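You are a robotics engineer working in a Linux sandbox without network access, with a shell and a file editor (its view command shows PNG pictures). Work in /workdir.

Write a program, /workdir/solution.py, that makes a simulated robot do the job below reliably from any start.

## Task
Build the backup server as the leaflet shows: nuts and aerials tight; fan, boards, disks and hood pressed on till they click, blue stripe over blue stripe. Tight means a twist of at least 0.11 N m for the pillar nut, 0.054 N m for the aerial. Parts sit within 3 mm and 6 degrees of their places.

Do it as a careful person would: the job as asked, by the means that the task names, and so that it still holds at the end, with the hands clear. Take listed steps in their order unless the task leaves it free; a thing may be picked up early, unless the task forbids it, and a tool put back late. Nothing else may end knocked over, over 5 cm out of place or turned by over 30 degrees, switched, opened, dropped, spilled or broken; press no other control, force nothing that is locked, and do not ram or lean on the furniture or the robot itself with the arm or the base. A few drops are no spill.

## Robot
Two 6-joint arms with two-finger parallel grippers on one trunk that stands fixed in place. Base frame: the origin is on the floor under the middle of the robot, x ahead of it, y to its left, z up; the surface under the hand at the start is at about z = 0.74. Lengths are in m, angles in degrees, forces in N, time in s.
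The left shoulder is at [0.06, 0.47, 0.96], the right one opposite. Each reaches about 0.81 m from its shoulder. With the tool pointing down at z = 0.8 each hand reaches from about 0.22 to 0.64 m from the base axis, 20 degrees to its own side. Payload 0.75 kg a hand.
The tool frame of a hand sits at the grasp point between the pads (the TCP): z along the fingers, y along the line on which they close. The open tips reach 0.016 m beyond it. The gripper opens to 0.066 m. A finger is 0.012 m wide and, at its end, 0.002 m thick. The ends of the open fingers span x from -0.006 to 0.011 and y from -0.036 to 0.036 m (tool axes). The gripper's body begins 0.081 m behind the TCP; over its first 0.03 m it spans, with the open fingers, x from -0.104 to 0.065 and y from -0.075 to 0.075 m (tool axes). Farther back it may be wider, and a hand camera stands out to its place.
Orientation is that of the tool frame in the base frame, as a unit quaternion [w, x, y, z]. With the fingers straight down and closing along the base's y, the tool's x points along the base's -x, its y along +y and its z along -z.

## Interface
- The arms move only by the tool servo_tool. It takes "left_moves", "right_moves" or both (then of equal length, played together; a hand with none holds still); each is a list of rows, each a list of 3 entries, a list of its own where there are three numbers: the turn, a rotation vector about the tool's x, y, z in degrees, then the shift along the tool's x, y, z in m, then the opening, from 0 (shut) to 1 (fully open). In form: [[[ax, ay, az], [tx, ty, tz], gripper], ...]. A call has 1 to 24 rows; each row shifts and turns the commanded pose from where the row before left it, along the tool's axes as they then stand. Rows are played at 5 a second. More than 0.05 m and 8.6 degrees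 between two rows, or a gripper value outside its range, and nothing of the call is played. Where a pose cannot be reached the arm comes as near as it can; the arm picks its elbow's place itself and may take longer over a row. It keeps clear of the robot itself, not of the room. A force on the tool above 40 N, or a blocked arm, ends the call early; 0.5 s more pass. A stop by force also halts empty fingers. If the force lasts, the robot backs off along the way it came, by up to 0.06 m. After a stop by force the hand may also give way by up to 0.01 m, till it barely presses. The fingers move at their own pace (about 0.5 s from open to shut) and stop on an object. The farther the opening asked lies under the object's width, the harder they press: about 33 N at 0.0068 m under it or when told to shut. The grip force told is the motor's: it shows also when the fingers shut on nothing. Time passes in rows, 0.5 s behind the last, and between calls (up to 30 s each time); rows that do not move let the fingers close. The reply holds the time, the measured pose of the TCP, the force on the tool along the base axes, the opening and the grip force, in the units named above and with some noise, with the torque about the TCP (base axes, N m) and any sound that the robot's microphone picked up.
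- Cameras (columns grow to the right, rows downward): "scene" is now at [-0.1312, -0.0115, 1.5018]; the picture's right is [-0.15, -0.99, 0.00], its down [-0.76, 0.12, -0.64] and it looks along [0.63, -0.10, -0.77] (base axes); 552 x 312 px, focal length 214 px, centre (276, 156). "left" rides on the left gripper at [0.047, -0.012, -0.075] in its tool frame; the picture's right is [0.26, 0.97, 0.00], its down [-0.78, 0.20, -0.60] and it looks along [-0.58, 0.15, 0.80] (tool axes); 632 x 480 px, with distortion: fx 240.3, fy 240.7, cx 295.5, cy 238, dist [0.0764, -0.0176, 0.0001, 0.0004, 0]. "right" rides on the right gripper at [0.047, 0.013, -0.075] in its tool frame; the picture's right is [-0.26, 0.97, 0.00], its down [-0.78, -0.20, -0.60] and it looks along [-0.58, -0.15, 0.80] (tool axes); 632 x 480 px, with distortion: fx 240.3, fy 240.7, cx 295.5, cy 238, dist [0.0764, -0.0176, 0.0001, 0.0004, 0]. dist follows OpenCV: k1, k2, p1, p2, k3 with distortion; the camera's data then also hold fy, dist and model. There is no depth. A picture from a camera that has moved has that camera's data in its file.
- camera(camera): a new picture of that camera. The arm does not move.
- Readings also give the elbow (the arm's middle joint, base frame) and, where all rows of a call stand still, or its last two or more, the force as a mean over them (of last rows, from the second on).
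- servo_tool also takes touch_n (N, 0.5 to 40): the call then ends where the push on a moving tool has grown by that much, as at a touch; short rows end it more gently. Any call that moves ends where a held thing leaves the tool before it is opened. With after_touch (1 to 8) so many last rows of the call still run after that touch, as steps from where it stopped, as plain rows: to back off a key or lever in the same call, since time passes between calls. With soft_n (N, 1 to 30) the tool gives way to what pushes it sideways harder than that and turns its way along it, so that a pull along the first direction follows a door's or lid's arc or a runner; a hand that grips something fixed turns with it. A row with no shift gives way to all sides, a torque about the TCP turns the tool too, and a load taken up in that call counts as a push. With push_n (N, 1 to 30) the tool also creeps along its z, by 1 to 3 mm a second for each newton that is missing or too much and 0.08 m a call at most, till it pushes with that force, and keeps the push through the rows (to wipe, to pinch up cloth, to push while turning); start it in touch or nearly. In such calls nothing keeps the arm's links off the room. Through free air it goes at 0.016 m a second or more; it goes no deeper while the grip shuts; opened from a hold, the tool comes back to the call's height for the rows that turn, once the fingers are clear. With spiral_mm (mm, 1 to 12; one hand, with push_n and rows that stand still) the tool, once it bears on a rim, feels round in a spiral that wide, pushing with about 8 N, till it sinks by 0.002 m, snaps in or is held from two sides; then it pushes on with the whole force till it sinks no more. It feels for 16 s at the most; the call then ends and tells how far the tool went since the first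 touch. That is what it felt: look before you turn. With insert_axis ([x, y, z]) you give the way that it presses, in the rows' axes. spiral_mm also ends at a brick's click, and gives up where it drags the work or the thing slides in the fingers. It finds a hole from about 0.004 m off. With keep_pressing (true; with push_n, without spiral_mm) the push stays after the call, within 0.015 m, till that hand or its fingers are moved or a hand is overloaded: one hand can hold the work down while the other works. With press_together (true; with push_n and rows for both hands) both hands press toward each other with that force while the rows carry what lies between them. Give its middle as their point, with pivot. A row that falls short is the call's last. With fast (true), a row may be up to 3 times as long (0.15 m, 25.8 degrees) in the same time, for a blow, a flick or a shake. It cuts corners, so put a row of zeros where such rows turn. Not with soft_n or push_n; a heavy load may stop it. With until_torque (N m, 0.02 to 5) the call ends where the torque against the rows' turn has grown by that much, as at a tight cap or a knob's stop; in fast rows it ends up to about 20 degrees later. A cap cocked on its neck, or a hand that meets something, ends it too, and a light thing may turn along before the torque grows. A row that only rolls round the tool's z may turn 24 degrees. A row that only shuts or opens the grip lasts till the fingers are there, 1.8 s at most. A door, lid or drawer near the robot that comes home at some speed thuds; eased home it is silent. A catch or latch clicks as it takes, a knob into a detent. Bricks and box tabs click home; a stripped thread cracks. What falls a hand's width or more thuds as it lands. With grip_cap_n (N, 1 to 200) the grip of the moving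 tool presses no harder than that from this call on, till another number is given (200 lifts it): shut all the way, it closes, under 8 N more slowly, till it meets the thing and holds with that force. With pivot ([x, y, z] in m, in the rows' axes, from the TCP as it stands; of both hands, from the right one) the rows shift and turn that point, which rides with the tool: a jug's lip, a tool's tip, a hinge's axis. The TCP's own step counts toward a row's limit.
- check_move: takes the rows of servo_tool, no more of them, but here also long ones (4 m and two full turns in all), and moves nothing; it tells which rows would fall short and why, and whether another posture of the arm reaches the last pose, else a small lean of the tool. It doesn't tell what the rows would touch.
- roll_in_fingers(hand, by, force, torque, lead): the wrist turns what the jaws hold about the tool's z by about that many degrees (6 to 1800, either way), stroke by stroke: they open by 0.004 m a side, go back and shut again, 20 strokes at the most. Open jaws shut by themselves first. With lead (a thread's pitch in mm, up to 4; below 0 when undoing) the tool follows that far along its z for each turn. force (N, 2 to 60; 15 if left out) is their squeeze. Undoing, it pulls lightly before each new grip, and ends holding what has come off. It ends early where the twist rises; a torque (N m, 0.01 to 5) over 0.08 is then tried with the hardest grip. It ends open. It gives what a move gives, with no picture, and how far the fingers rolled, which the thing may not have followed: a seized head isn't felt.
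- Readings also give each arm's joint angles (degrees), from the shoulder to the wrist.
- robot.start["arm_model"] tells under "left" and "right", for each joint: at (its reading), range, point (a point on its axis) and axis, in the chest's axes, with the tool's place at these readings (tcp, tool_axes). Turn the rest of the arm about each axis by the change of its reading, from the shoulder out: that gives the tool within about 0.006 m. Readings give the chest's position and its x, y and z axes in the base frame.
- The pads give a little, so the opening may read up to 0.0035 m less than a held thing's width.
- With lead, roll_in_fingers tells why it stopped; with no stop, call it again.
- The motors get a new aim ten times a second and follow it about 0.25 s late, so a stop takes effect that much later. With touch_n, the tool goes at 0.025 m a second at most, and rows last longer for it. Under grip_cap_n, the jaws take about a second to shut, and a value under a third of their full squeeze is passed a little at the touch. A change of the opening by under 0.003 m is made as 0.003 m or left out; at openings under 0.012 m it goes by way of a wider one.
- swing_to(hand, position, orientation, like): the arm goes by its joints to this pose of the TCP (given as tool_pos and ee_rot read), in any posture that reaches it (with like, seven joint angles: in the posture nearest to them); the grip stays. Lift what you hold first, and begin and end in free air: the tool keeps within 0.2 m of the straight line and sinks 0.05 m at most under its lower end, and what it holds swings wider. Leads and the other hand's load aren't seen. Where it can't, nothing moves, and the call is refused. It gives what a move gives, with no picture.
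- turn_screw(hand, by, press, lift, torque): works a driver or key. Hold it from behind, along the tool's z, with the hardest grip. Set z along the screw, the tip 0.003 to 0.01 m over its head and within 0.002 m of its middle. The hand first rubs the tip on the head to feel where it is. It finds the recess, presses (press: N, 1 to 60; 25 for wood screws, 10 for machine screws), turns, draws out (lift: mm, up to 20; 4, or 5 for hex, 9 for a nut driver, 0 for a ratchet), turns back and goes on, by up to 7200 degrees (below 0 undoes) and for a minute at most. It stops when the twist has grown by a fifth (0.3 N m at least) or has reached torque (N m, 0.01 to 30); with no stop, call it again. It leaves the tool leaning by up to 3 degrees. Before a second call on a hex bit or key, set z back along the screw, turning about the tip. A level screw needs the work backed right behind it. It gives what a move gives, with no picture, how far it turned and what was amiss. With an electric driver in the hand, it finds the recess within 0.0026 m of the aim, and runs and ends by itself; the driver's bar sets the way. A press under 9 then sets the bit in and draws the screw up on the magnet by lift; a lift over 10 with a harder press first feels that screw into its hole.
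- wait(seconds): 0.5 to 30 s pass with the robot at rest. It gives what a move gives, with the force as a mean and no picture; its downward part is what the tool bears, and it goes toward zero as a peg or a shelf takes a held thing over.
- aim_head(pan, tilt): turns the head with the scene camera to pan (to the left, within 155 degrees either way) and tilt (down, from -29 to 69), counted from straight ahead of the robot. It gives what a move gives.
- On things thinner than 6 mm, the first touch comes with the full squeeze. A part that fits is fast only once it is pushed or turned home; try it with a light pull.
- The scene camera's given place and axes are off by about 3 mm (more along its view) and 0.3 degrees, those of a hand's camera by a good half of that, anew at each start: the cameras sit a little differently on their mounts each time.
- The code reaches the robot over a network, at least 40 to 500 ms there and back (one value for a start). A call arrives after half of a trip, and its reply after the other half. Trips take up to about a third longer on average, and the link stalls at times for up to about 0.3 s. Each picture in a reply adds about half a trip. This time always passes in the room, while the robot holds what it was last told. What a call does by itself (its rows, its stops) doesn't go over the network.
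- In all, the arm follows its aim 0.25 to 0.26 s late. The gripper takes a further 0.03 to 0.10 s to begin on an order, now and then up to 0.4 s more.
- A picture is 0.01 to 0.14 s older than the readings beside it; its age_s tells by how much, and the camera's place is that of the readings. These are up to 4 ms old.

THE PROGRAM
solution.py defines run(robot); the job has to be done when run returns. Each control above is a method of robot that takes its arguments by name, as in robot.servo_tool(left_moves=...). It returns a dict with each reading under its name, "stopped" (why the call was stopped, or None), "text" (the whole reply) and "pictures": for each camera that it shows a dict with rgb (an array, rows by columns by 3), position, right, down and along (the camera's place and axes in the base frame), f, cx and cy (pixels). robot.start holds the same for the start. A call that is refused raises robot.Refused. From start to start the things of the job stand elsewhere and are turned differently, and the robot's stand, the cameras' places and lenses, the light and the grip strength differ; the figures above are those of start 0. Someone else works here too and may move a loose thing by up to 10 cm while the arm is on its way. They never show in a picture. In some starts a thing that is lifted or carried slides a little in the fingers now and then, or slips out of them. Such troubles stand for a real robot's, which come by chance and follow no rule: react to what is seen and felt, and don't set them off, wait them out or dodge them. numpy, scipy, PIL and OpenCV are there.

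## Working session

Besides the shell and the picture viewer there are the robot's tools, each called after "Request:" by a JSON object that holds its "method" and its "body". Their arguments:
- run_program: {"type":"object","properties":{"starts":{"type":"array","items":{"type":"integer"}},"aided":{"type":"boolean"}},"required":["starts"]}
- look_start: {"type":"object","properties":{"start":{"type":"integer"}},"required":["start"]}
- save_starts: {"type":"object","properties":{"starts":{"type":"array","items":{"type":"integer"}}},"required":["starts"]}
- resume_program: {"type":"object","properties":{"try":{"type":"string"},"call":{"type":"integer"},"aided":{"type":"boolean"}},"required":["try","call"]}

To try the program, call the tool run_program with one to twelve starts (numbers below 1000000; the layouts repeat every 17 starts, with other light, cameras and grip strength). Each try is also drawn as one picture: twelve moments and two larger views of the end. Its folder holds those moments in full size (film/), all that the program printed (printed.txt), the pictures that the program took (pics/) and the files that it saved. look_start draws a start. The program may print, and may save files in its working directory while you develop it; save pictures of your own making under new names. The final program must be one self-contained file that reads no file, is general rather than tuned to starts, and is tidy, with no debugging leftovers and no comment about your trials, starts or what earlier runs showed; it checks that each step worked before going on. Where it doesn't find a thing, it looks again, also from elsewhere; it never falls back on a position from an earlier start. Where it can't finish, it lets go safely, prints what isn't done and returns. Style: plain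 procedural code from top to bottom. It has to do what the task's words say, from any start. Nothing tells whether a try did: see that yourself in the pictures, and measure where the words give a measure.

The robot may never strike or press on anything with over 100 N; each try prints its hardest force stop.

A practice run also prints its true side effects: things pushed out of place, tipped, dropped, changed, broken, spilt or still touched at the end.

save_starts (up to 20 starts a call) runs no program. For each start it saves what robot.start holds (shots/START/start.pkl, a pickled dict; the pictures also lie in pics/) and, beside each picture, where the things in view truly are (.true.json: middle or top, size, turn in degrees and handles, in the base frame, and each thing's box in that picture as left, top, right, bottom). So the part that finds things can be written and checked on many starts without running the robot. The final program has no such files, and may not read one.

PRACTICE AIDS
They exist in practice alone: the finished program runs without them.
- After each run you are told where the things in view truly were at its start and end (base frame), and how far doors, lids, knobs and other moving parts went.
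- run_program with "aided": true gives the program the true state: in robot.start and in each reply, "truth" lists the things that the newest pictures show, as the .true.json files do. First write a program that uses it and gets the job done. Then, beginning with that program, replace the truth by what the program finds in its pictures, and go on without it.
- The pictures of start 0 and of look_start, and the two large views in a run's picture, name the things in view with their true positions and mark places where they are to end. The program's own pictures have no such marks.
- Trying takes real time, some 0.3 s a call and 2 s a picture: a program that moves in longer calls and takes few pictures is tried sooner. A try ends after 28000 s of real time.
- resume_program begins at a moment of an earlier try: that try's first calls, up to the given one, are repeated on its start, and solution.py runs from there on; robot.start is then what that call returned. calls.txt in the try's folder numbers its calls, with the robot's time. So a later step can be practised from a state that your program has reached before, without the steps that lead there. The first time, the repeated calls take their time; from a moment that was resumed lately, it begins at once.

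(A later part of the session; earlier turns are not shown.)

```bash
cd /workdir && cat src/20_shapes.py src/30_vision.py
```

```text
# ---------------------------------------------------------------- solids

# Colour of a face that looks up, colour of one that looks sideways, and how far its brightness may stray.
LOOKS = {
    "table": ((175, 177, 170), (175, 177, 170), 25),
    "black": ((52, 52, 52), (20, 20, 20), 8),
    "board": ((38, 92, 58), (25, 70, 38), 8),
    "dark": ((22, 22, 22), (15, 15, 15), 5),
    "gold": ((195, 160, 70), (195, 160, 70), 10),
    "white": ((195, 193, 175), (75, 78, 62), 10),
    "blue": ((45, 72, 125), (18, 38, 68), 5),
    "red": ((150, 42, 42), (105, 25, 25), 10),
    "wood": ((180, 142, 98), (110, 80, 48), 10),
    "hood": ((122, 130, 143), (58, 58, 60), 10),
    "grey": ((78, 78, 78), (26, 26, 26), 8),
    "brass": ((165, 130, 35), (135, 105, 20), 30),
    "steel": ((190, 190, 190), (115, 115, 112), 60),
    "label": ((135, 130, 118), (135, 130, 118), 20),
    "fins": ((60, 60, 60), (105, 105, 102), 50),
    "chip": ((45, 42, 40), (45, 38, 30), 10),
    "green": ((50, 125, 70), (35, 75, 35), 12),
    "finger": ((22, 22, 22), (22, 22, 22), 10),
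}


def block(x, y, half_x, half_y, z0, z1, look, seen=True):
    """A box, in mm. One that is not `seen` only hides what lies behind it."""
    return [dict(middle=np.array([x, y, (z0 + z1) / 2]) * MM, half=np.array([half_x, half_y, (z1 - z0) / 2]) * MM,
                 look=look, seen=seen, taper=None)]


def rod(x, y, radius, z0, z1, look, seen=True, taper=1.0):
    return [dict(block(x, y, radius, radius, z0, z1, look, seen)[0], taper=taper)]


def fence(x, y, half_x, half_y, wall, z0, z1, look):
    """Four walls round a rectangle with these outer measures."""
    return [solid for s in (-1, 1) for solid in
            block(x + s * (half_x - wall / 2), y, wall / 2, half_y, z0, z1, look)
            + block(x, y + s * (half_y - wall / 2), half_x - wall, wall / 2, z0, z1, look)]


def circle(count):
    angles = np.arange(count) * 2 * np.pi / count
    return np.c_[np.cos(angles), np.sin(angles), np.zeros(count)]


def solid_corners(solid):
    if "corners" in solid:
        return solid["corners"]
    if solid["taper"] is None:
        corners = np.array([[x, y, z] for x in (-1, 1) for y in (-1, 1) for z in (-1, 1)])
    else:
        corners = np.r_[circle(14) - Z, circle(14) * solid["taper"] + Z]
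    return solid["middle"] + corners * solid["half"]


def solid_edges(solid):
    """Points along the edges of a solid, and the step from each to the next."""
    if not solid["seen"]:
        return np.zeros((0, 3)), np.zeros((0, 3))
    half, points, steps = solid["half"], [], []
    if solid["taper"] is None:
        for a, b, c in ((0, 1, 2), (1, 2, 0), (2, 0, 1)):
            count = int(2 * half[a] / (1.5 * MM))
            along = np.outer((np.arange(count) + 0.5) * 2 / max(count, 1) - 1, np.eye(3)[a])
            for side in (np.eye(3)[b] * i + np.eye(3)[c] * j for i in (-1, 1) for j in (-1, 1)):
                points.append(along + side)
                steps.append(np.tile(np.eye(3)[a] * 2 / max(count, 1), (count, 1)))
    else:
        ring = circle(max(12, int(2 * np.pi * half[0] / (1.5 * MM))))
        for size, end in ((1.0, -Z), (solid["taper"], Z)):
            points.append(ring * size + end)
            steps.append(np.cross(Z, ring) * size * 2 * np.pi / len(ring))
    return solid["middle"] + np.vstack(points) * half, np.vstack(steps) * half


def rod_outline(solid, eye):
    """Points along the two outlines of a rod, as seen from `eye`."""
    middle, half = solid["middle"], solid["half"]
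    count = int(2 * half[2] / (1.5 * MM))
    apart = (eye - middle) / half
    slope, mean = (solid["taper"] - 1) / 2, (solid["taper"] + 1) / 2
    cosine = (mean + slope * apart[2]) / max(norm(apart[:2]), 1e-9)
    if count == 0 or abs(cosine) > 0.9:
        return np.zeros((0, 3)), np.zeros((0, 3))
    height = np.tile((np.arange(count) + 0.5) * 2 / count - 1, 2)[:, None]
    angle = np.arctan2(apart[1], apart[0]) + np.repeat([-1, 1], count) * np.arccos(cosine)
    out = np.c_[np.cos(angle), np.sin(angle), np.zeros(2 * count)]
    return middle + (out * (mean + slope * height) + Z * height) * half, (out * slope + Z) * half * 2 / count


def make_shape(solids):
    planes = [np.unique(ConvexHull(solid_corners(s)).equations.round(7), axis=0) for s in solids]
    edges = [solid_edges(s) for s in solids]
    corners = np.vstack([solid_corners(s) for s in solids])
    return dict(solids=solids, planes=np.vstack(planes), first=np.cumsum([0] + [len(p) for p in planes])[:-1],
                points=np.vstack([e[0] for e in edges]), steps=np.vstack([e[1] for e in edges]),
                owner=np.concatenate([np.full(len(e[0]), i) for i, e in enumerate(edges)]),
                looks=np.array([np.hstack(LOOKS[s["look"]]) for s in solids], float),
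                low=corners.min(0), high=corners.max(0))


def hull(corners, look):
    """A convex solid round these corners (mm) that only hides things."""
    return [dict(corners=np.array(corners, float) * MM, look=look, seen=False, taper=None)]


def finger_shape(side):
    """A finger in the tool's axes, with its pad in the plane y = 0."""
    wedge = [(9, -0.3, 17.3), (-2.4, -0.3, 17.3), (9, 1.5, 17.3), (25.5, 1, -42), (21, 30, -45),
             (-24, 5, -45), (-22, 30, -45), (-15, -0.3, -56)]
    base = [(x, y, z) for y in (3.5, 26) for x, z in ((23, -40.5), (28.5, -45), (29.5, -51), (23, -72), (-25, -72), (-25, -45))]
    return make_shape([s for part in (wedge, base) for s in hull(np.array(part) * (1, side, 1), "finger")])


FINGERS = {side: finger_shape(side) for side in (-1, 1)}


# ---------------------------------------------------------------- pictures

def make_view(picture):
    image = cv2.GaussianBlur(picture["rgb"].astype(np.float32), (0, 0), 0.6)
    axes = Rotation.from_matrix(np.array([picture["right"], picture["down"], picture["along"]]).T).as_matrix()
    return dict(rgb=picture["rgb"], image=image, told=frame(axes, picture["position"]),
                focal=np.array([picture["f"], picture.get("fy", picture["f"])]),
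                centre=np.array([picture["cx"], picture["cy"]]), dist=np.array(picture.get("dist", [0.0] * 5), float),
                gain=np.percentile(image[::4, ::4].reshape(-1, 3), 88, axis=0) / LOOKS["table"][0])


def project(view, points):
    """Pixels of points that are given in the camera's frame."""
    k1, k2, p1, p2, k3 = view["dist"]
    depth = np.maximum(points[..., 2], 1e-3)
    x, y = points[..., 0] / depth, points[..., 1] / depth
    r2 = np.minimum(x * x + y * y, 3.5)
    scale = 1 + r2 * (k1 + r2 * (k2 + r2 * k3))
    return np.stack([x * scale + 2 * p1 * x * y + p2 * (r2 + 2 * x * x),
                     y * scale + 2 * p2 * x * y + p1 * (r2 + 2 * y * y)], -1) * view["focal"] + view["centre"]


def in_picture(view, pixels, margin=3):
    rows, columns = view["image"].shape[:2]
    return ((pixels >= margin) & (pixels < np.array([columns, rows]) - 1 - margin)).all(-1)


def sample(image, pixels):
    pixels = np.clip(pixels, -1e4, 1e4).astype(np.float32)
    return cv2.remap(image, pixels[..., 0], pixels[..., 1], cv2.INTER_LINEAR, borderMode=cv2.BORDER_REPLICATE)


def cast(rays, bodies, up):
    """What rays from the camera meet first: depth, colour and how far that may stray.

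    bodies: (shape, pose in the camera's frame). up: the vertical in the camera's frame.
    """
    depth = np.full(len(rays), np.inf)
    colour = np.tile(np.array(LOOKS["table"][0], float), (len(rays), 1))
    stray = np.full(len(rays), float(LOOKS["table"][2]))
    for shape, pose in bodies:
        eye = inverse(pose)[:3, 3]
        ways = rays @ pose[:3, :3]
        ways[np.abs(ways) < 1e-9] = 1e-9
        a, b = (shape["low"] - eye) / ways, (shape["high"] - eye) / ways
        near = np.flatnonzero(np.maximum(np.minimum(a, b).max(1), 0) < np.maximum(a, b).min(1))
        if not len(near):
            continue
        normals = shape["planes"][:, :3].astype(np.float32)
        facing = ways[near].astype(np.float32) @ normals.T
        facing[np.abs(facing) < 1e-9] = 1e-9
        reach = -(normals @ eye + shape["planes"][:, 3]).astype(np.float32) / facing
        entries = np.where(facing < 0, reach, -np.inf)
        enter = np.maximum.reduceat(entries, shape["first"], axis=1)
        leave = np.minimum.reduceat(np.where(facing > 0, reach, np.inf), shape["first"], axis=1)
        enter[(enter > leave) | (enter < 0)] = np.inf
        solid, hit = enter.argmin(1), enter.min(1)
        first = hit < depth[near]
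        face = (entries[first] == hit[first, None]).argmax(1)
        level = np.clip(normals[face] @ (up @ pose[:3, :3]), 0, 1)[:, None]
        looks = shape["looks"][solid[first]]
        depth[near[first]] = hit[first]
        colour[near[first]] = looks[:, :3] * level + looks[:, 3:6] * (1 - level)
        stray[near[first]] = looks[:, 6]
    return depth, colour, stray


def visible_edges(view, shape, pose, bodies, up, spacing=4.0, most=500):
    """Edge points of a shape that the picture should show, with the change of colour across each."""
    points, steps, owner = [shape["points"]], [shape["steps"]], [shape["owner"]]
    for i, solid in enumerate(shape["solids"]):
        if solid["seen"] and solid["taper"] is not None:
            outline = rod_outline(solid, inverse(pose)[:3, 3])
            points, steps, owner = points + [outline[0]], steps + [outline[1]], owner + [np.full(len(outline[0]), i)]
    points, steps, owner = np.vstack(points), np.vstack(steps), np.concatenate(owner)
    seen = apply(pose, points)
    pixels = project(view, seen)
    length = norm(project(view, apply(pose, points + steps)) - pixels)
    length *= in_picture(view, pixels) & (seen[:, 2] > 0.015)
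    share = np.minimum(length / max(spacing, length.sum() / (5 * most)), 1)
    keep = np.flatnonzero(np.diff(np.floor(np.cumsum(share)), prepend=0) > 0)
    rays = seen[keep] / seen[keep, 2:]
    clear = cast(rays, bodies, up)[0] > seen[keep, 2] - 0.4 * MM
    keep, rays = keep[clear], rays[clear]
    way = steps[keep] @ pose[:3, :3].T
    way = unit(way - rays * way[:, 2:])
    aside = np.c_[-way[:, 1], way[:, 0], np.zeros(len(way))] / view["focal"][0]
    depth, colour, stray = (v.reshape(4, len(keep), *v.shape[1:]) for v in
                            cast(np.vstack([rays + aside * d for d in (-0.9, 0.9, -3, 3)]), bodies, up))
    change, stray = colour[1] - colour[0], np.hypot(stray[0], stray[1])
    good = norm(change) > 22
    good &= depth[:2].min(0) > seen[keep, 2] * 0.96
    good &= depth[2:].min(0) > seen[keep, 2] * 0.85
    keep = keep[good]
    return dict(points=points[keep], steps=steps[keep], owner=owner[keep], change=change[good] * view["gain"],
                signed=norm(change[good]) > 1.9 * stray[good])


def edge_pixels(view, edges, pose):
    pixels = project(view, apply(pose, edges["points"]))
    way = unit(project(view, apply(pose, edges["points"] + 0.2 * edges["steps"])) - pixels)
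    return pixels, np.c_[-way[:, 1], way[:, 0]]


def edge_answer(edges, slope):
    """How well colour slopes (edge, trial, rgb) agree with the change expected at each edge; 1 is in full."""
    size = norm(edges["change"])[:, None]
    along = np.einsum("etc,ec->et", slope, edges["change"]) / size
    along = np.where(edges["signed"][:, None], along, np.abs(along))
    return np.maximum(along, 0) ** 2 / (norm(slope) + 1e-6) / (0.12 * size + 5)


def find_edges(view, edges, pose, reach):
    """Adds to `edges` the best few places across each at which the picture shows such a change."""
    pixels, normals = edge_pixels(view, edges, pose)
    offsets = np.arange(-reach - 1, reach + 1.01, 0.5)
    line = pixels[:, None] + offsets[:, None] * normals[:, None]
    way = np.c_[normals[:, 1], -normals[:, 0]][:, None]
    profile = sum(sample(view["image"], line + way * d) for d in (-1.0, 0.0, 1.0)) / 3
    answer = edge_answer(edges, profile[:, 2:] - profile[:, :-2])
    left, middle, right = answer[:, :-2], answer[:, 1:-1], answer[:, 2:]
    peaks = np.where((middle > left) & (middle >= right) & (middle > 0.25), middle, 0)
    places = offsets[2:-2] + 0.25 * (left - right) / np.minimum(left + right - 2 * middle, -1e-6)
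    best = np.argsort(-peaks, axis=1)[:, :4]
    strength = np.take_along_axis(peaks, best, 1)
    edges.update(pixels=pixels, normals=normals, places=np.take_along_axis(places, best, 1),
                 strength=np.tanh(strength) * np.sqrt(strength / (strength[:, :1] + 1e-9)))


def edge_misfit(view, edges, pose, width):
    """Each edge's distance to its likeliest match, its weight, and how a twist of the shape changes that distance."""
    seen = apply(pose, edges["points"])
    pixels = project(view, seen)
    gaps = edges["places"] - ((pixels - edges["pixels"]) * edges["normals"]).sum(1)[:, None]
    weights = edges["strength"] / (1 + (gaps / width) ** 2) ** 2
    best = weights.argmax(1)[:, None]
    slope = np.stack([((project(view, seen + axis * 1e-5) - pixels) * edges["normals"]).sum(1) / 1e-5
                      for axis in pose[:3, :3].T], 1)
    return (np.take_along_axis(gaps, best, 1)[:, 0], np.take_along_axis(weights, best, 1)[:, 0],
            np.c_[slope, np.cross(edges["points"], slope)])


def slopes(view):
    """Colour slopes along the columns and the rows, smoothed for a coarse search."""
    if "slopes" not in view:
        smooth = cv2.GaussianBlur(view["image"], (0, 0), 0.9)
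        view["slopes"] = [cv2.Sobel(smooth, cv2.CV_32F, dx, 1 - dx, scale=0.18) for dx in (1, 0)]
    return view["slopes"]


def score_poses(view, edges, poses, most=130):
    """For each pose of the shape, the share of its edges that the picture bears out."""
    edges = {key: value[::max(1, len(value) // most)] for key, value in edges.items()}
    scores = []
    for batch in np.array_split(np.asarray(poses, np.float32), len(poses) // 1500 + 1):
        seen = np.einsum("tij,ej->eti", batch[:, :3, :3], edges["points"], optimize=True) + batch[:, :3, 3]
        pixels = project(view, seen)
        way = np.einsum("tij,ej->eti", batch[:, :3, :3], edges["steps"], optimize=True)
        way = unit(way[..., :2] - seen[..., :2] * way[..., 2:] / seen[..., 2:])
        across, down = (sample(slope, pixels) for slope in slopes(view))
        answer = edge_answer(edges, down * way[..., :1] - across * way[..., 1:])
        scores.append((np.tanh(answer) * in_picture(view, pixels)).mean(0))
    return np.concatenate(scores)


def moved_poses(pose, twists):
    steps = np.tile(np.eye(4), (len(twists), 1, 1))
    steps[:, :3, :3] = Rotation.from_rotvec(twists[:, 3:]).as_matrix()
    steps[:, :3, 3] = twists[:, :3]
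    return pose @ steps


def likely_twists(view, edges, pose, doubt, count=4):
    """Tries a grid over the three ways in which the doubt moves the edges most, and gives the best few twists."""
    values, vectors = np.linalg.eigh(doubt)
    root = vectors * np.sqrt(np.maximum(values, 0))
    pixels, normals = edge_pixels(view, edges, pose)
    effect = np.stack([((project(view, apply(pose @ from_twist(way * 0.01), edges["points"])) - pixels) * normals).sum(1)
                       for way in root.T], 1) * 100
    sizes, ways = np.linalg.svd(effect / np.sqrt(len(effect)), full_matrices=False)[1:]
    pitch = max(1.3, (np.prod(np.maximum(6 * sizes[:3], 1.3)) / 9000) ** (1 / 3))
    axes = [np.arange(-int(3 * size / pitch), int(3 * size / pitch) + 1) * pitch for size in sizes[:3]]
    grid = np.stack(np.meshgrid(*axes), -1).reshape(-1, 3)
    grid = grid[norm(grid / sizes[:3]) <= 3.01]
    twists = (grid / sizes[:3]) @ ways[:3] @ root.T
    scores = score_poses(view, edges, moved_poses(pose, twists)) - 0.004 * norm(grid / sizes[:3]) ** 2
    best = []
    while len(best) < count and scores.max() > (0.8 * top if best else -1):
        i = scores.argmax()
        top = top if best else scores[i]
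        best.append(twists[i])
        scores[norm(grid - grid[i]) < 2.2 * pitch] = -1
    return best


def settle_twist(view, edges, pose, twist, trust, reach):
    """Pulls the shape's edges onto the picture's. Gives the twist, what the picture says about it, and the share found."""
    find_edges(view, edges, pose @ from_twist(twist), reach)
    worth = min(1.0, 150 / len(edges["points"])) / 0.7 ** 2
    for width in [w for w in (4, 3, 2, 1.5, 1.2, 1, 1) if w < reach]:
        gaps, weights, slope = edge_misfit(view, edges, pose @ from_twist(twist), width)
        told = slope.T @ (slope * weights[:, None]) * worth
        twist = twist + np.linalg.solve(told + trust, slope.T @ (weights * gaps) * worth - trust @ twist)
    return twist, told, weights.mean()


def fit_shape(view, shape, pose, doubt, bodies, up):
    """Finds a shape near `pose` (camera frame), with `doubt` the covariance of the twist that takes it to the truth."""
    edges = visible_edges(view, shape, pose, bodies + [(shape, pose)], up, spacing=3.0)
    if len(edges["points"]) < 12:
        return None
    trust = np.linalg.inv(doubt)
    trials = [settle_twist(view, dict(edges), pose, twist, trust, 5) for twist in likely_twists(view, edges, pose, doubt)]
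    twist = max(trials, key=lambda t: t[2] - 0.003 * t[0] @ trust @ t[0])[0]
    found = pose @ from_twist(twist)
    edges = visible_edges(view, shape, found, bodies + [(shape, found)], up, spacing=3.0)
    if len(edges["points"]) < 12:
        return None
    twist, told, share = settle_twist(view, edges, pose, twist, trust, 3)
    return dict(twist=twist, told=told, share=share, edges=edges, pose=pose @ from_twist(twist),
                surprise=np.sqrt(twist @ trust @ twist))
```

```bash
cd /workdir && cat src/40_arms.py calib.py build.py full.py dev.py
```

```text
# ---------------------------------------------------------------- moving the arms

# The joints sag under gravity and have a dead band, so each aim is set beyond its goal by both.
SAG = np.array([[0, 0, 0], [-3.0, -2.0, -1.0], [0, -1.9, -1.1], [0, 0, -6.0], [0, 0, -3.0], [0, 0, 0]]) * DEG
DEAD_BAND = np.array([0.34, 0.35, 0.2, 0.22, 0.12, 0.36]) * DEG
BAND_PER_SAG = np.array([0, 0.4, 0.3, 0, 0, 0])
FULL_WIDTH = 0.066

ARMS = {}
SESSION = {}


class Trouble(Exception):
    """A step did not go as it should."""


def take_readings(reply):
    for hand in HANDS:
        joints = np.delete(reply[hand + "_joint angles"], 2) * DEG * JOINT_SIGNS[hand]
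        slope = jacobian(hand, joints)[:3] * 0.035 * DEG
        gap = reply[hand + "_tool_pos"] - tool_pose(hand, joints)[:3, 3]
        joints += slope.T @ np.linalg.solve(slope @ slope.T + (0.08 * MM) ** 2 * np.eye(3), gap) * 0.035 * DEG
        ARMS[hand].update(joints=joints, width=reply[hand + "_width"], squeeze=reply[hand + "_grasp_force"],
                          force=np.array(reply[hand + "_wrist_force"]), torque=np.array(reply[hand + "_wrist_torque"]))
    SESSION["text"] = reply.get("text", "")
    return reply


def sag(hand, joints):
    frames = joint_frames(hand, joints)
    elbow, wrist, tcp = frames[2][:3, 3], frames[3][:3, 3], apply(frames[5], HAND_LENGTH * Z)
    links = np.array([elbow - SHOULDERS[hand], wrist - elbow, tcp - wrist])
    axes = np.array([T[:3, :3] @ axis for T, axis in zip(frames, JOINT_AXES)])
    return (SAG * (axes @ np.cross(links, -Z).T)).sum(1)


def lead(hand, joints, ways):
    """How far each aim must lie beyond its joint to move it this way (-1 or 1), or to leave it at rest (0)."""
    droop = sag(hand, joints)
    low, high = ARMS[hand]["slack"] + droop + np.outer((-1, 1), DEAD_BAND + BAND_PER_SAG * np.abs(droop))
    return (high + low) / 2 + ways * np.maximum(high - low, 0) / 2


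def send(hand, aims, width=None, **options):
    """Leads the hand through these joint aims. Gives the reason if it was stopped on the way."""
    arm = ARMS[hand]
    arm["opening"] = arm["opening"] if width is None else float(np.clip(width / FULL_WIDTH, 0, 1))
    rows, last = [], arm["aim"]
    for aim in aims:
        whole = to_twist(inverse(tool_pose(hand, last)) @ tool_pose(hand, aim))
        count = 1 + int(max(norm(whole[:3]) / 0.045, norm(whole[3:]) / (8 * DEG), np.abs(aim - last).max() / (9 * DEG)))
        poses = [tool_pose(hand, joints) for joints in np.linspace(last, aim, count + 1)]
        steps = [to_twist(inverse(a) @ b) for a, b in zip(poses, poses[1:])]
        rows += [[(step[3:] / DEG).tolist(), step[:3].tolist(), arm["opening"]] for step in steps]
        last = aim
    for first in range(0, len(rows), 24):
        reply = take_readings(SESSION["robot"].servo_tool(**{hand + "_moves": rows[first:first + 24]}, **options))
        if reply["stopped"]:
            arm["aim"] = arm["joints"]
            return reply["stopped"]
    arm["aim"] = last
    return None


def glide(hand, goal, rows, push=np.zeros(6), width=None):
    """Moves straight to these joint readings, at the end pushing with this wrench if something is in the way."""
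    arm = ARMS[hand]
    start = arm["joints"]
    effect = norm(jacobian(hand, start).T * (1, 1, 1, 0.07, 0.07, 0.07))
    ways = np.sign(goal - start) * (np.abs(goal - start) * effect > 0.08 * MM)
    ahead = lead(hand, goal, ways)
    shares = np.sin(np.linspace(0, np.pi / 2, rows + 1)[1:])
    aims = [start + (goal - start) * share + ahead for share in shares]
    aims += [aims[-1] + jacobian(hand, goal).T @ push / STIFFNESS * share for share in (0.4, 0.8, 1, 1)[:4 if push.any() else 2]]
    return send(hand, aims, width), ways


def settle(hand, goal, tolerance=0.3 * MM, tries=8):
    """Brings the joint readings to the goal in free air, and learns the dead bands as it goes."""
    arm = ARMS[hand]
    for _ in range(tries):
        start = arm["joints"]
        gap = norm(jacobian(hand, start) @ (goal - start) * (1, 1, 1, 0.07, 0.07, 0.07))
        if gap < tolerance:
            return True
        stopped, ways = glide(hand, goal, 2 + int(min(gap / (4 * MM), 6)))
        if stopped:
            raise Trouble("the " + hand + " hand met something")
        short = np.clip(goal - arm["joints"], -0.4 * DEG, 0.4 * DEG)
        stuck = (arm["joints"] - start) * ways < 0.25 * np.abs(goal - start)
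        arm["slack"] += np.where([ways < 0, ways > 0], 0.7 * short + stuck * ways * 0.1 * DEAD_BAND, 0)
    return False


def swing(hand, joints):
    """A free move after which the aim is known exactly."""
    pose = tool_pose(hand, joints)
    x, y, z, w = Rotation.from_matrix(pose[:3, :3]).as_quat()
    like = np.insert(joints * JOINT_SIGNS[hand] / DEG, 2, 0)
    reply = take_readings(SESSION["robot"].swing_to(hand=hand, position=pose[:3, 3].tolist(), orientation=[w, x, y, z],
                                                    like=like.tolist()))
    ARMS[hand]["aim"] = ARMS[hand]["joints"] if reply["stopped"] else joints


def wake_arms(robot):
    SESSION.update(robot=robot)
    for hand in HANDS:
        ARMS[hand] = dict(opening=1.0, slack=np.zeros((2, 6)))
    take_readings(robot.start)
    for hand in HANDS:
        swing(hand, ARMS[hand]["joints"])
from dev import *
from base_explore import reading
import time
MOUNT={'left':frame(Rotation.from_rotvec([-0.54422, -0.41868, 1.26413]).as_matrix(),np.array([47.05,-12.49,-74.65])*MM),'right':frame(Rotation.from_rotvec([-0.44837, -0.58196, 1.75971]).as_matrix(),np.array([47.19,12.24,-75.77])*MM)}
def fingers(h,w): return [(FINGERS[s],inverse(MOUNT[h])@shift(y=s*w/2)) for s in (-1,1)]
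def truth(start):
    out={}
    for t in json.load(open(f'shots/{start}/pics/000_scene.true.json'))['things']:
        n=t['name']; k=0
        while n+str(k) in out: k+=1
        out[n+str(k)]=t
    return out
def tpose(t,z=None): return flat(*t['centre'][:2],t['yaw']*DEG,t['foot_top_z'][0] if z is None else z)
def pics(runs):
    out=[]
    for run in runs:
        st=int(run.split('start')[1])
        for l in pickle.load(open(f'runs/{run}/log.pkl','rb')):
            h=l[0]
            if h=='scene': continue
            v=make_view(l[2]['pictures'][h]); v.update(h=h,w=l[1][h+'_width'],start=st,run=run,read=reading(l[1],h),cmd=l[3],cam=v['told']); out.append(v)
    return out
def camdoubt(v,T,a=2*DEG,b=5*MM):
    A=adjoint(inverse(T)@v['cam']); return A@np.diag([b**2]*3+[a**2]*3)@A.T
def others(v,name,pose,T,SH):
    C=pose@inverse(T); tr=truth(v['start']); out=[]
    for n,t in tr.items():
        if n!=name and n[:-1] in SH and t['tilt']==0: out.append((SH[n[:-1]],C@tpose(t)))
    return out
def calibrate(build,P,items,SH={},iters=6,fixed=(),prior=3.0,minshare=0.35,first=(2*DEG,5*MM),fixR=None):
    """items: list of [view,name,T_world,pose or None]"""
    names=[n for n in P if n not in fixed]; P0=dict(P)
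    for it in range(iters):
        shape=make_shape(build(P)); H=np.eye(len(names))/prior**2*0.2; b=np.zeros(len(names))
        base=build(P); M=np.array([[s['middle'],s['half']] for s in base])
        dM=[(np.array([[s['middle'],s['half']] for s in build({**P,n:P[n]+0.01})])-M)/0.01 for n in names]
        sh=[]
        for item in items:
            v,name,T,pose=item[:4]
            if pose is None: pose=inverse(v['cam'])@T; D=camdoubt(v,T,*first)
            else: D=np.diag([(2*MM)**2]*3+[(1*DEG)**2]*3)*(1 if it<3 else 0.3)
            if fixR and item[3] is not None:
                pose=frame((inverse(v['cam'])@T)[:3,:3],pose[:3,3]); D=np.diag([(2*MM)**2]*3+[fixR**2]*2+[DEG**2])
            f=fit_shape(v,shape,pose,D,fingers(v['h'],v['w'])+others(v,name,pose,T,SH),v['cam'][2,:3])
            item[4:]=[f]
            if f is None: continue
            if f['share']>minshare: item[3]=f['pose']
            if f['share']<minshare or len(f['edges']['points'])<40: item[3]=None; continue
            sh.append(f['share']); e=f['edges']
            wd=3 if it<iters/3 else 1.8 if it<iters*2/3 else 1
            find_edges(v,e,f['pose'],8 if it<iters/2 else 3)
            g,w,J=edge_misfit(v,e,f['pose'],wd)
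            u=(e['points']-M[e['owner'],0])/M[e['owner'],1]
            Jp=np.stack([((d[e['owner'],0]+u*d[e['owner'],1])*J[:,:3]).sum(1) for d in dM],1)
            A=J.T@(J*w[:,None])+np.linalg.inv(D)*(0.02 if not fixR else np.array([0.001]*3+[1,1,.01])); B=J.T@(Jp*w[:,None])
            H+=Jp.T@(Jp*w[:,None])-B.T@np.linalg.solve(A,B); b+=Jp.T@(w*g)-B.T@np.linalg.solve(A,J.T@(w*g))
        d=np.linalg.solve(H,b); 
        for n,x in zip(names,d): P[n]=round(P[n]+float(np.clip(x*1.3,-1.5,1.5)),2)
        print(it,len(sh),'/',len(items),'share',np.round(np.mean(sh),3),'step',np.abs(d).max().round(2),flush=True)
    sd=np.sqrt(np.diag(np.linalg.inv(H)))
    print(P); print('loose',{n:round(float(x),2) for n,x in zip(names,sd) if x>0.2})
def show(items,idx,out='v/a.png',box=(60,0,540,280),scale=2,cols=2):
    mont([draw(items[i][0],[(items[i][4]['edges'],items[i][4]['pose'])] if items[i][4] else [],scale,box) for i in idx],out,cols,1)
import sys,glob
parts=[open(f).read() for f in sorted(glob.glob('/workdir/src/*.py'))]
for f in sys.argv[1:]: parts.append('\n\n'+open(f).read())
open('/workdir/solution.py','w').write(''.join(parts))
compile(''.join(parts),'solution.py','exec')
from dev import *
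for _f in sorted(glob.glob('/workdir/src/[4-9]*.py')): exec(compile(open(_f).read(),_f,'exec'))
from plot import panel
import sys, json, glob, pickle, os
sys.path.insert(0,'/workdir')
for _f in sorted(glob.glob('/workdir/src/[1-3]*.py')): exec(compile(open(_f).read(),_f,'exec'))
np.set_printoptions(precision=3, suppress=True, linewidth=200)
def loadpic(f):
    c=json.load(open(f+'.json')); c['rgb']=cv2.imread(f+'.png')[...,::-1].copy(); return c
def draw(view, items, scale=2, box=None, width=1.0):
    im=cv2.resize(view['rgb'][...,::-1],None,fx=scale,fy=scale,interpolation=cv2.INTER_CUBIC)
    for e,pose in items:
        if not len(e['points']): continue
        px=project(view,apply(pose,e['points']))
        w=edge_misfit(view,e,pose,width)[1] if 'places' in e else np.ones(len(px))
        for p,ww in zip(px,w):
            cv2.circle(im,tuple(int(v) for v in np.round((p+0.5)*scale*8-4)),8,(0,255,0) if ww>0.3 else (255,0,255),-1,cv2.LINE_AA,3)
    if box: im=im[int(box[1]*scale):int(box[3]*scale),int(box[0]*scale):int(box[2]*scale)]
    return im
from mont import mont
```

```bash
cd /workdir && cat c_parts.py models_p.py mont.py; ls exp v runs | head -150
```

```text
from calib import *
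def sink(p):
    s =block(0,0,23,p['by'],0,p['fz']-0.3,'fins')
    for x in np.linspace(-1,1,12): s+=block(x*(23-p['ft']),0,p['ft'],p['by'],p['fz']-0.3,p['fz'],'steel')
    for j in(-1,1):
        s+=block(0,j*p['ly'],23,p['lt'],p['fz'],26,'steel')
        s+=block(0,j*(52+p['by'])/2,p['tw'],(52-p['by'])/2,p['t0'],p['t1'],'steel')
        s+=rod(0,j*p['hy'],p['hr'],p['t1'],p['t1']+0.05,'grey')
    return s
def fan(p):
    return block(0,0,23,23,0,p['h'],'grey')+rod(0,0,p['r'],p['h'],p['h']+0.05,'red')
def cpu(p):
    return block(0,0,19,19,0,p['b'],'board')+block(0,0,p['a'],p['a'],p['b'],p['h'],'steel')
def hood(p):
    s=block(0,0,98.5,73.5,0,p['h'],'hood')+block(p['hx'],p['hy'],p['ha'],p['hb'],p['h'],p['hz'],'grey')
    for n in('0','1'): s+=rod(p['sx'+n],p['sy'],p['xr'],p['h'],p['h']+p['xh'],'brass')+rod(p['sx'+n],p['sy'],p['sr'],p['h']+p['xh'],p['h']+p['sh'],'brass')
    for k in range(12): s+=block(p['vx']+k*p['vp'],p['vy'],p['va'],p['vb'],p['h'],p['h']+0.05,'grey')
    return s
def peg(p):
    s=block(0,0,115,25,0,p['h'],'wood')
    s+=block(p['cx'],p['cy'],19,19,22,24,'board')+block(p['cx'],p['cy'],16,16,24,27,'steel',False)
    for n in '01':
        s+=rod(p['px'+n],0,p['pr'],p['h'],p['pz'],'wood')
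        s+=rod(p['ax'+n],0,p['r0'],14,14+p['b'],'black')+rod(p['ax'+n],0,p['r1'],14+p['b'],p['top'],'black',taper=p['tp']*0.1)
    return s
def slot(p):
    s=block(0,0,45,132.5,0,p['h'],'wood')
    s+=fence(0,p['wy'],p['wa'],p['wb'],p['t'],p['h'],p['mz'],'wood')
    s+=block(0,p['wy'],15,p['wt'],14,p['wz'],'blue')+block(0,p['wy'],p['sa'],p['st'],p['s0'],p['s1'],'label')
    for i in(-1,1):
        s+=fence(i*p['mx'],p['my'],p['ma'],p['mb'],p['t'],p['h'],p['mz'],'wood')+fence(i*p['dx'],p['dy'],p['da'],p['db'],p['t'],p['h'],p['dz'],'wood')
        s+=block(i*p['mx'],p['my'],p['mt'],35,14,44,'green')+block(i*p['dx'],p['dy'],5,50,14,84,'steel')
        for k in(-1.5,-.5,.5,1.5): s+=block(i*p['mx'],p['my']+k*p['cp'],p['ct'],p['ca'],p['c0'],p['c1'],'chip')
        s+=block(i*p['dx'],p['dy'],5.05,p['ra'],p['r0'],p['r1'],'red')
    return s
def nut(p): return rod(0,0,p['r0'],0,p['l'],'brass')+rod(0,0,p['r1'],p['l'],34,'brass')
V=pics(['005_start0']); tr=truth(0)
JOB=dict(sink=(sink,dict(by=23,fz=23,ft=1,ly=24.3,lt=1,tw=8,t0=0,t1=2,hy=44,hr=3),'heat sink0',[16,17,18,19,20,27],()),
 fan=(fan,dict(h=12,r=20),'cooling fan0',[10,12,13,14,16,17,18],()),
 cpu=(cpu,dict(b=2,a=16,h=5),'processor0',[10,12,13,14],()),
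 hood=(hood,dict(h=84,hx=0,hy=0,ha=32,hb=6,hz=104,sx0=-75,sx1=75,sy=50,xr=5,xh=2,sr=3,sh=8,vx=-78,vp=5,vy=-35,va=1,vb=20),'server hood0',[6,7,8,9,10,11],()),
 peg=(peg,dict(h=14,cx=-87,cy=0,px0=-35,px1=5,pr=1.6,pz=22,ax0=50,ax1=95,r0=7,b=18,r1=6,top=99,tp=7),'peg holder0',[9,10,11,12,13,14],()),
 slot=(slot,dict(h=14,wy=-112,wa=19,wb=6,t=3,mz=21,wt=1,wz=46,sa=11,st=2,s0=22,s1=42,mx=22,my=-50,ma=6,mb=39,dx=22,dy=67,da=9,db=54,dz=28,mt=1,cp=16.5,ct=2,ca=6.5,c0=22,c1=40,ra=40,r0=66,r1=76),'slotted holder0',[21,22,23,24,25,26,27],()))
for job in sys.argv[1:]:
    b,P,name,idx,fixed=JOB[job]
    items=[[V[k],name,tpose(tr[name]),None] for k in idx]
    print(job); calibrate(b,P,items,iters=9,minshare=0.15,fixed=fixed,first=(2.5*DEG,5*MM)); print([i[4] and round(i[4]['share'],2) for i in items])
    show(items,range(len(idx)),f'v/c_{job}.png',box=(110,0,560,260),scale=1.4 if len(idx)>4 else 2,cols=3 if len(idx)>4 else 2)
from dev import *
def case(p):
    s =block(0,0,98.5,73.5,0,p['base_z'],'black')
    s+=fence(0,0,p['wall_a'],p['wall_b'],p['wall_t'],p['base_z'],p['wall_z'],'black')
    s+=block(0,0,p['wall_a']-p['wall_t'],p['wall_b']-p['wall_t'],p['base_z']-1,p['pcb_z'],'board',False)
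    s+=block(p['st_x'],-73.5,p['str_a'],0.2,p['str_0'],p['str_1'],'blue')
    s+=block(p['g_x'],p['g_y'],p['so_a'],p['so_a'],p['pcb_z'],p['g_z']-0.1,'black')
    s+=block(p['g_x'],p['g_y'],p['g_a'],p['g_a'],p['g_z']-0.2,p['g_z'],'gold')
    for i in (-1,1):
        for j in (-1,1):
            s+=block(p['g_x']+i*(p['so_a']-1.5),p['g_y']+j*(p['so_a']-6),1.5,6,p['g_z'],p['gu_z'],'black',False)
            s+=block(p['g_x']+i*(p['so_a']-6),p['g_y']+j*(p['so_a']-1.5),6,1.5,p['g_z'],p['gu_z'],'black',False)
        s+=rod(p['g_x'],p['g_y']+i*p['st_b'],4.3,p['pcb_z'],p['hex_z'],'brass',False)
        s+=rod(p['g_x'],p['g_y']+i*p['st_b'],p['st_r'],p['hex_z'],p['st_z'],'steel')
    for n in ('m0','m1'): s+=fence(p[n+'_x'],p['m_y'],p['m_a'],p['m_b'],p['m_t'],p['pcb_z'],p['m_z'],'white')
    s+=fence(p['w_x'],p['w_y'],p['w_a'],p['w_b'],p['w_t'],p['pcb_z'],p['w_z'],'blue')
    for n in ('b0','b1'): s+=fence(p[n+'_x'],p['b_y'],p['b_a'],p['b_b'],p['b_t'],p['pcb_z'],p['b_z'],'black')
    return s
P=dict(base_z=8,wall_a=95,wall_b=70,wall_t=3,wall_z=20,pcb_z=9,st_x=0,str_a=25,str_0=1.5,str_1=6.5,g_x=-33,g_y=0,so_a=22.5,g_z=13,g_a=15,gu_z=17,st_b=44,hex_z=18,st_r=2,st_z=31,
 m0_x=-80,m1_x=14,m_y=0,m_a=4,m_b=38,m_t=2.5,m_z=18,w_x=-68,w_y=-56,w_a=18,w_b=4.4,w_t=2.5,w_z=18,b0_x=46,b1_x=78,b_y=0,b_a=8,b_b=53,b_t=3,b_z=31)
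import sys, cv2, numpy as np
def mont(files, out, cols=2, scale=1.0, rot=False):
    ims=[cv2.imread(f) if isinstance(f,str) else f for f in files]
    if rot: ims=[i[::-1,::-1] for i in ims]
    ims=[cv2.resize(i,None,fx=scale,fy=scale,interpolation=cv2.INTER_CUBIC) for i in ims]
    h=max(i.shape[0] for i in ims); w=max(i.shape[1] for i in ims)
    rows=(len(ims)+cols-1)//cols
    M=np.zeros((rows*h,cols*w,3),np.uint8)
    for k,i in enumerate(ims):
        M[(k//cols)*h:(k//cols)*h+i.shape[0],(k%cols)*w:(k%cols)*w+i.shape[1]]=i
    cv2.imwrite(out,M)
if __name__=='__main__':
    mont(sys.argv[4:],sys.argv[1],int(sys.argv[2]),float(sys.argv[3]))
def crops(run, items, out, cols=2, scale=2.0):
    ims=[]
    for it in items:
        n,box=(it,None) if isinstance(it,str) else it
        im=cv2.imread(f'runs/{run}/pics/{n}.png')
        if box: im=im[box[1]:box[3],box[0]:box[2]]
        ims.append(im)
    mont(ims,out,cols,scale)
exp:
t_ctl.py
t_ctl2.py
t_ctl3.py

runs:
002_start1
003_start0
004_start0
005_start0
006_start10
006_start6
008_start0
008_start6
009_start0
009_start23
010_start0
011_start1
011_start24
012_start0
013_start0
014_start40

v:
a.png
b.png
c.png
c_cpu.png
c_fan.png
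c_hood.png
c_peg.png
c_sink.png
c_slot.png
```

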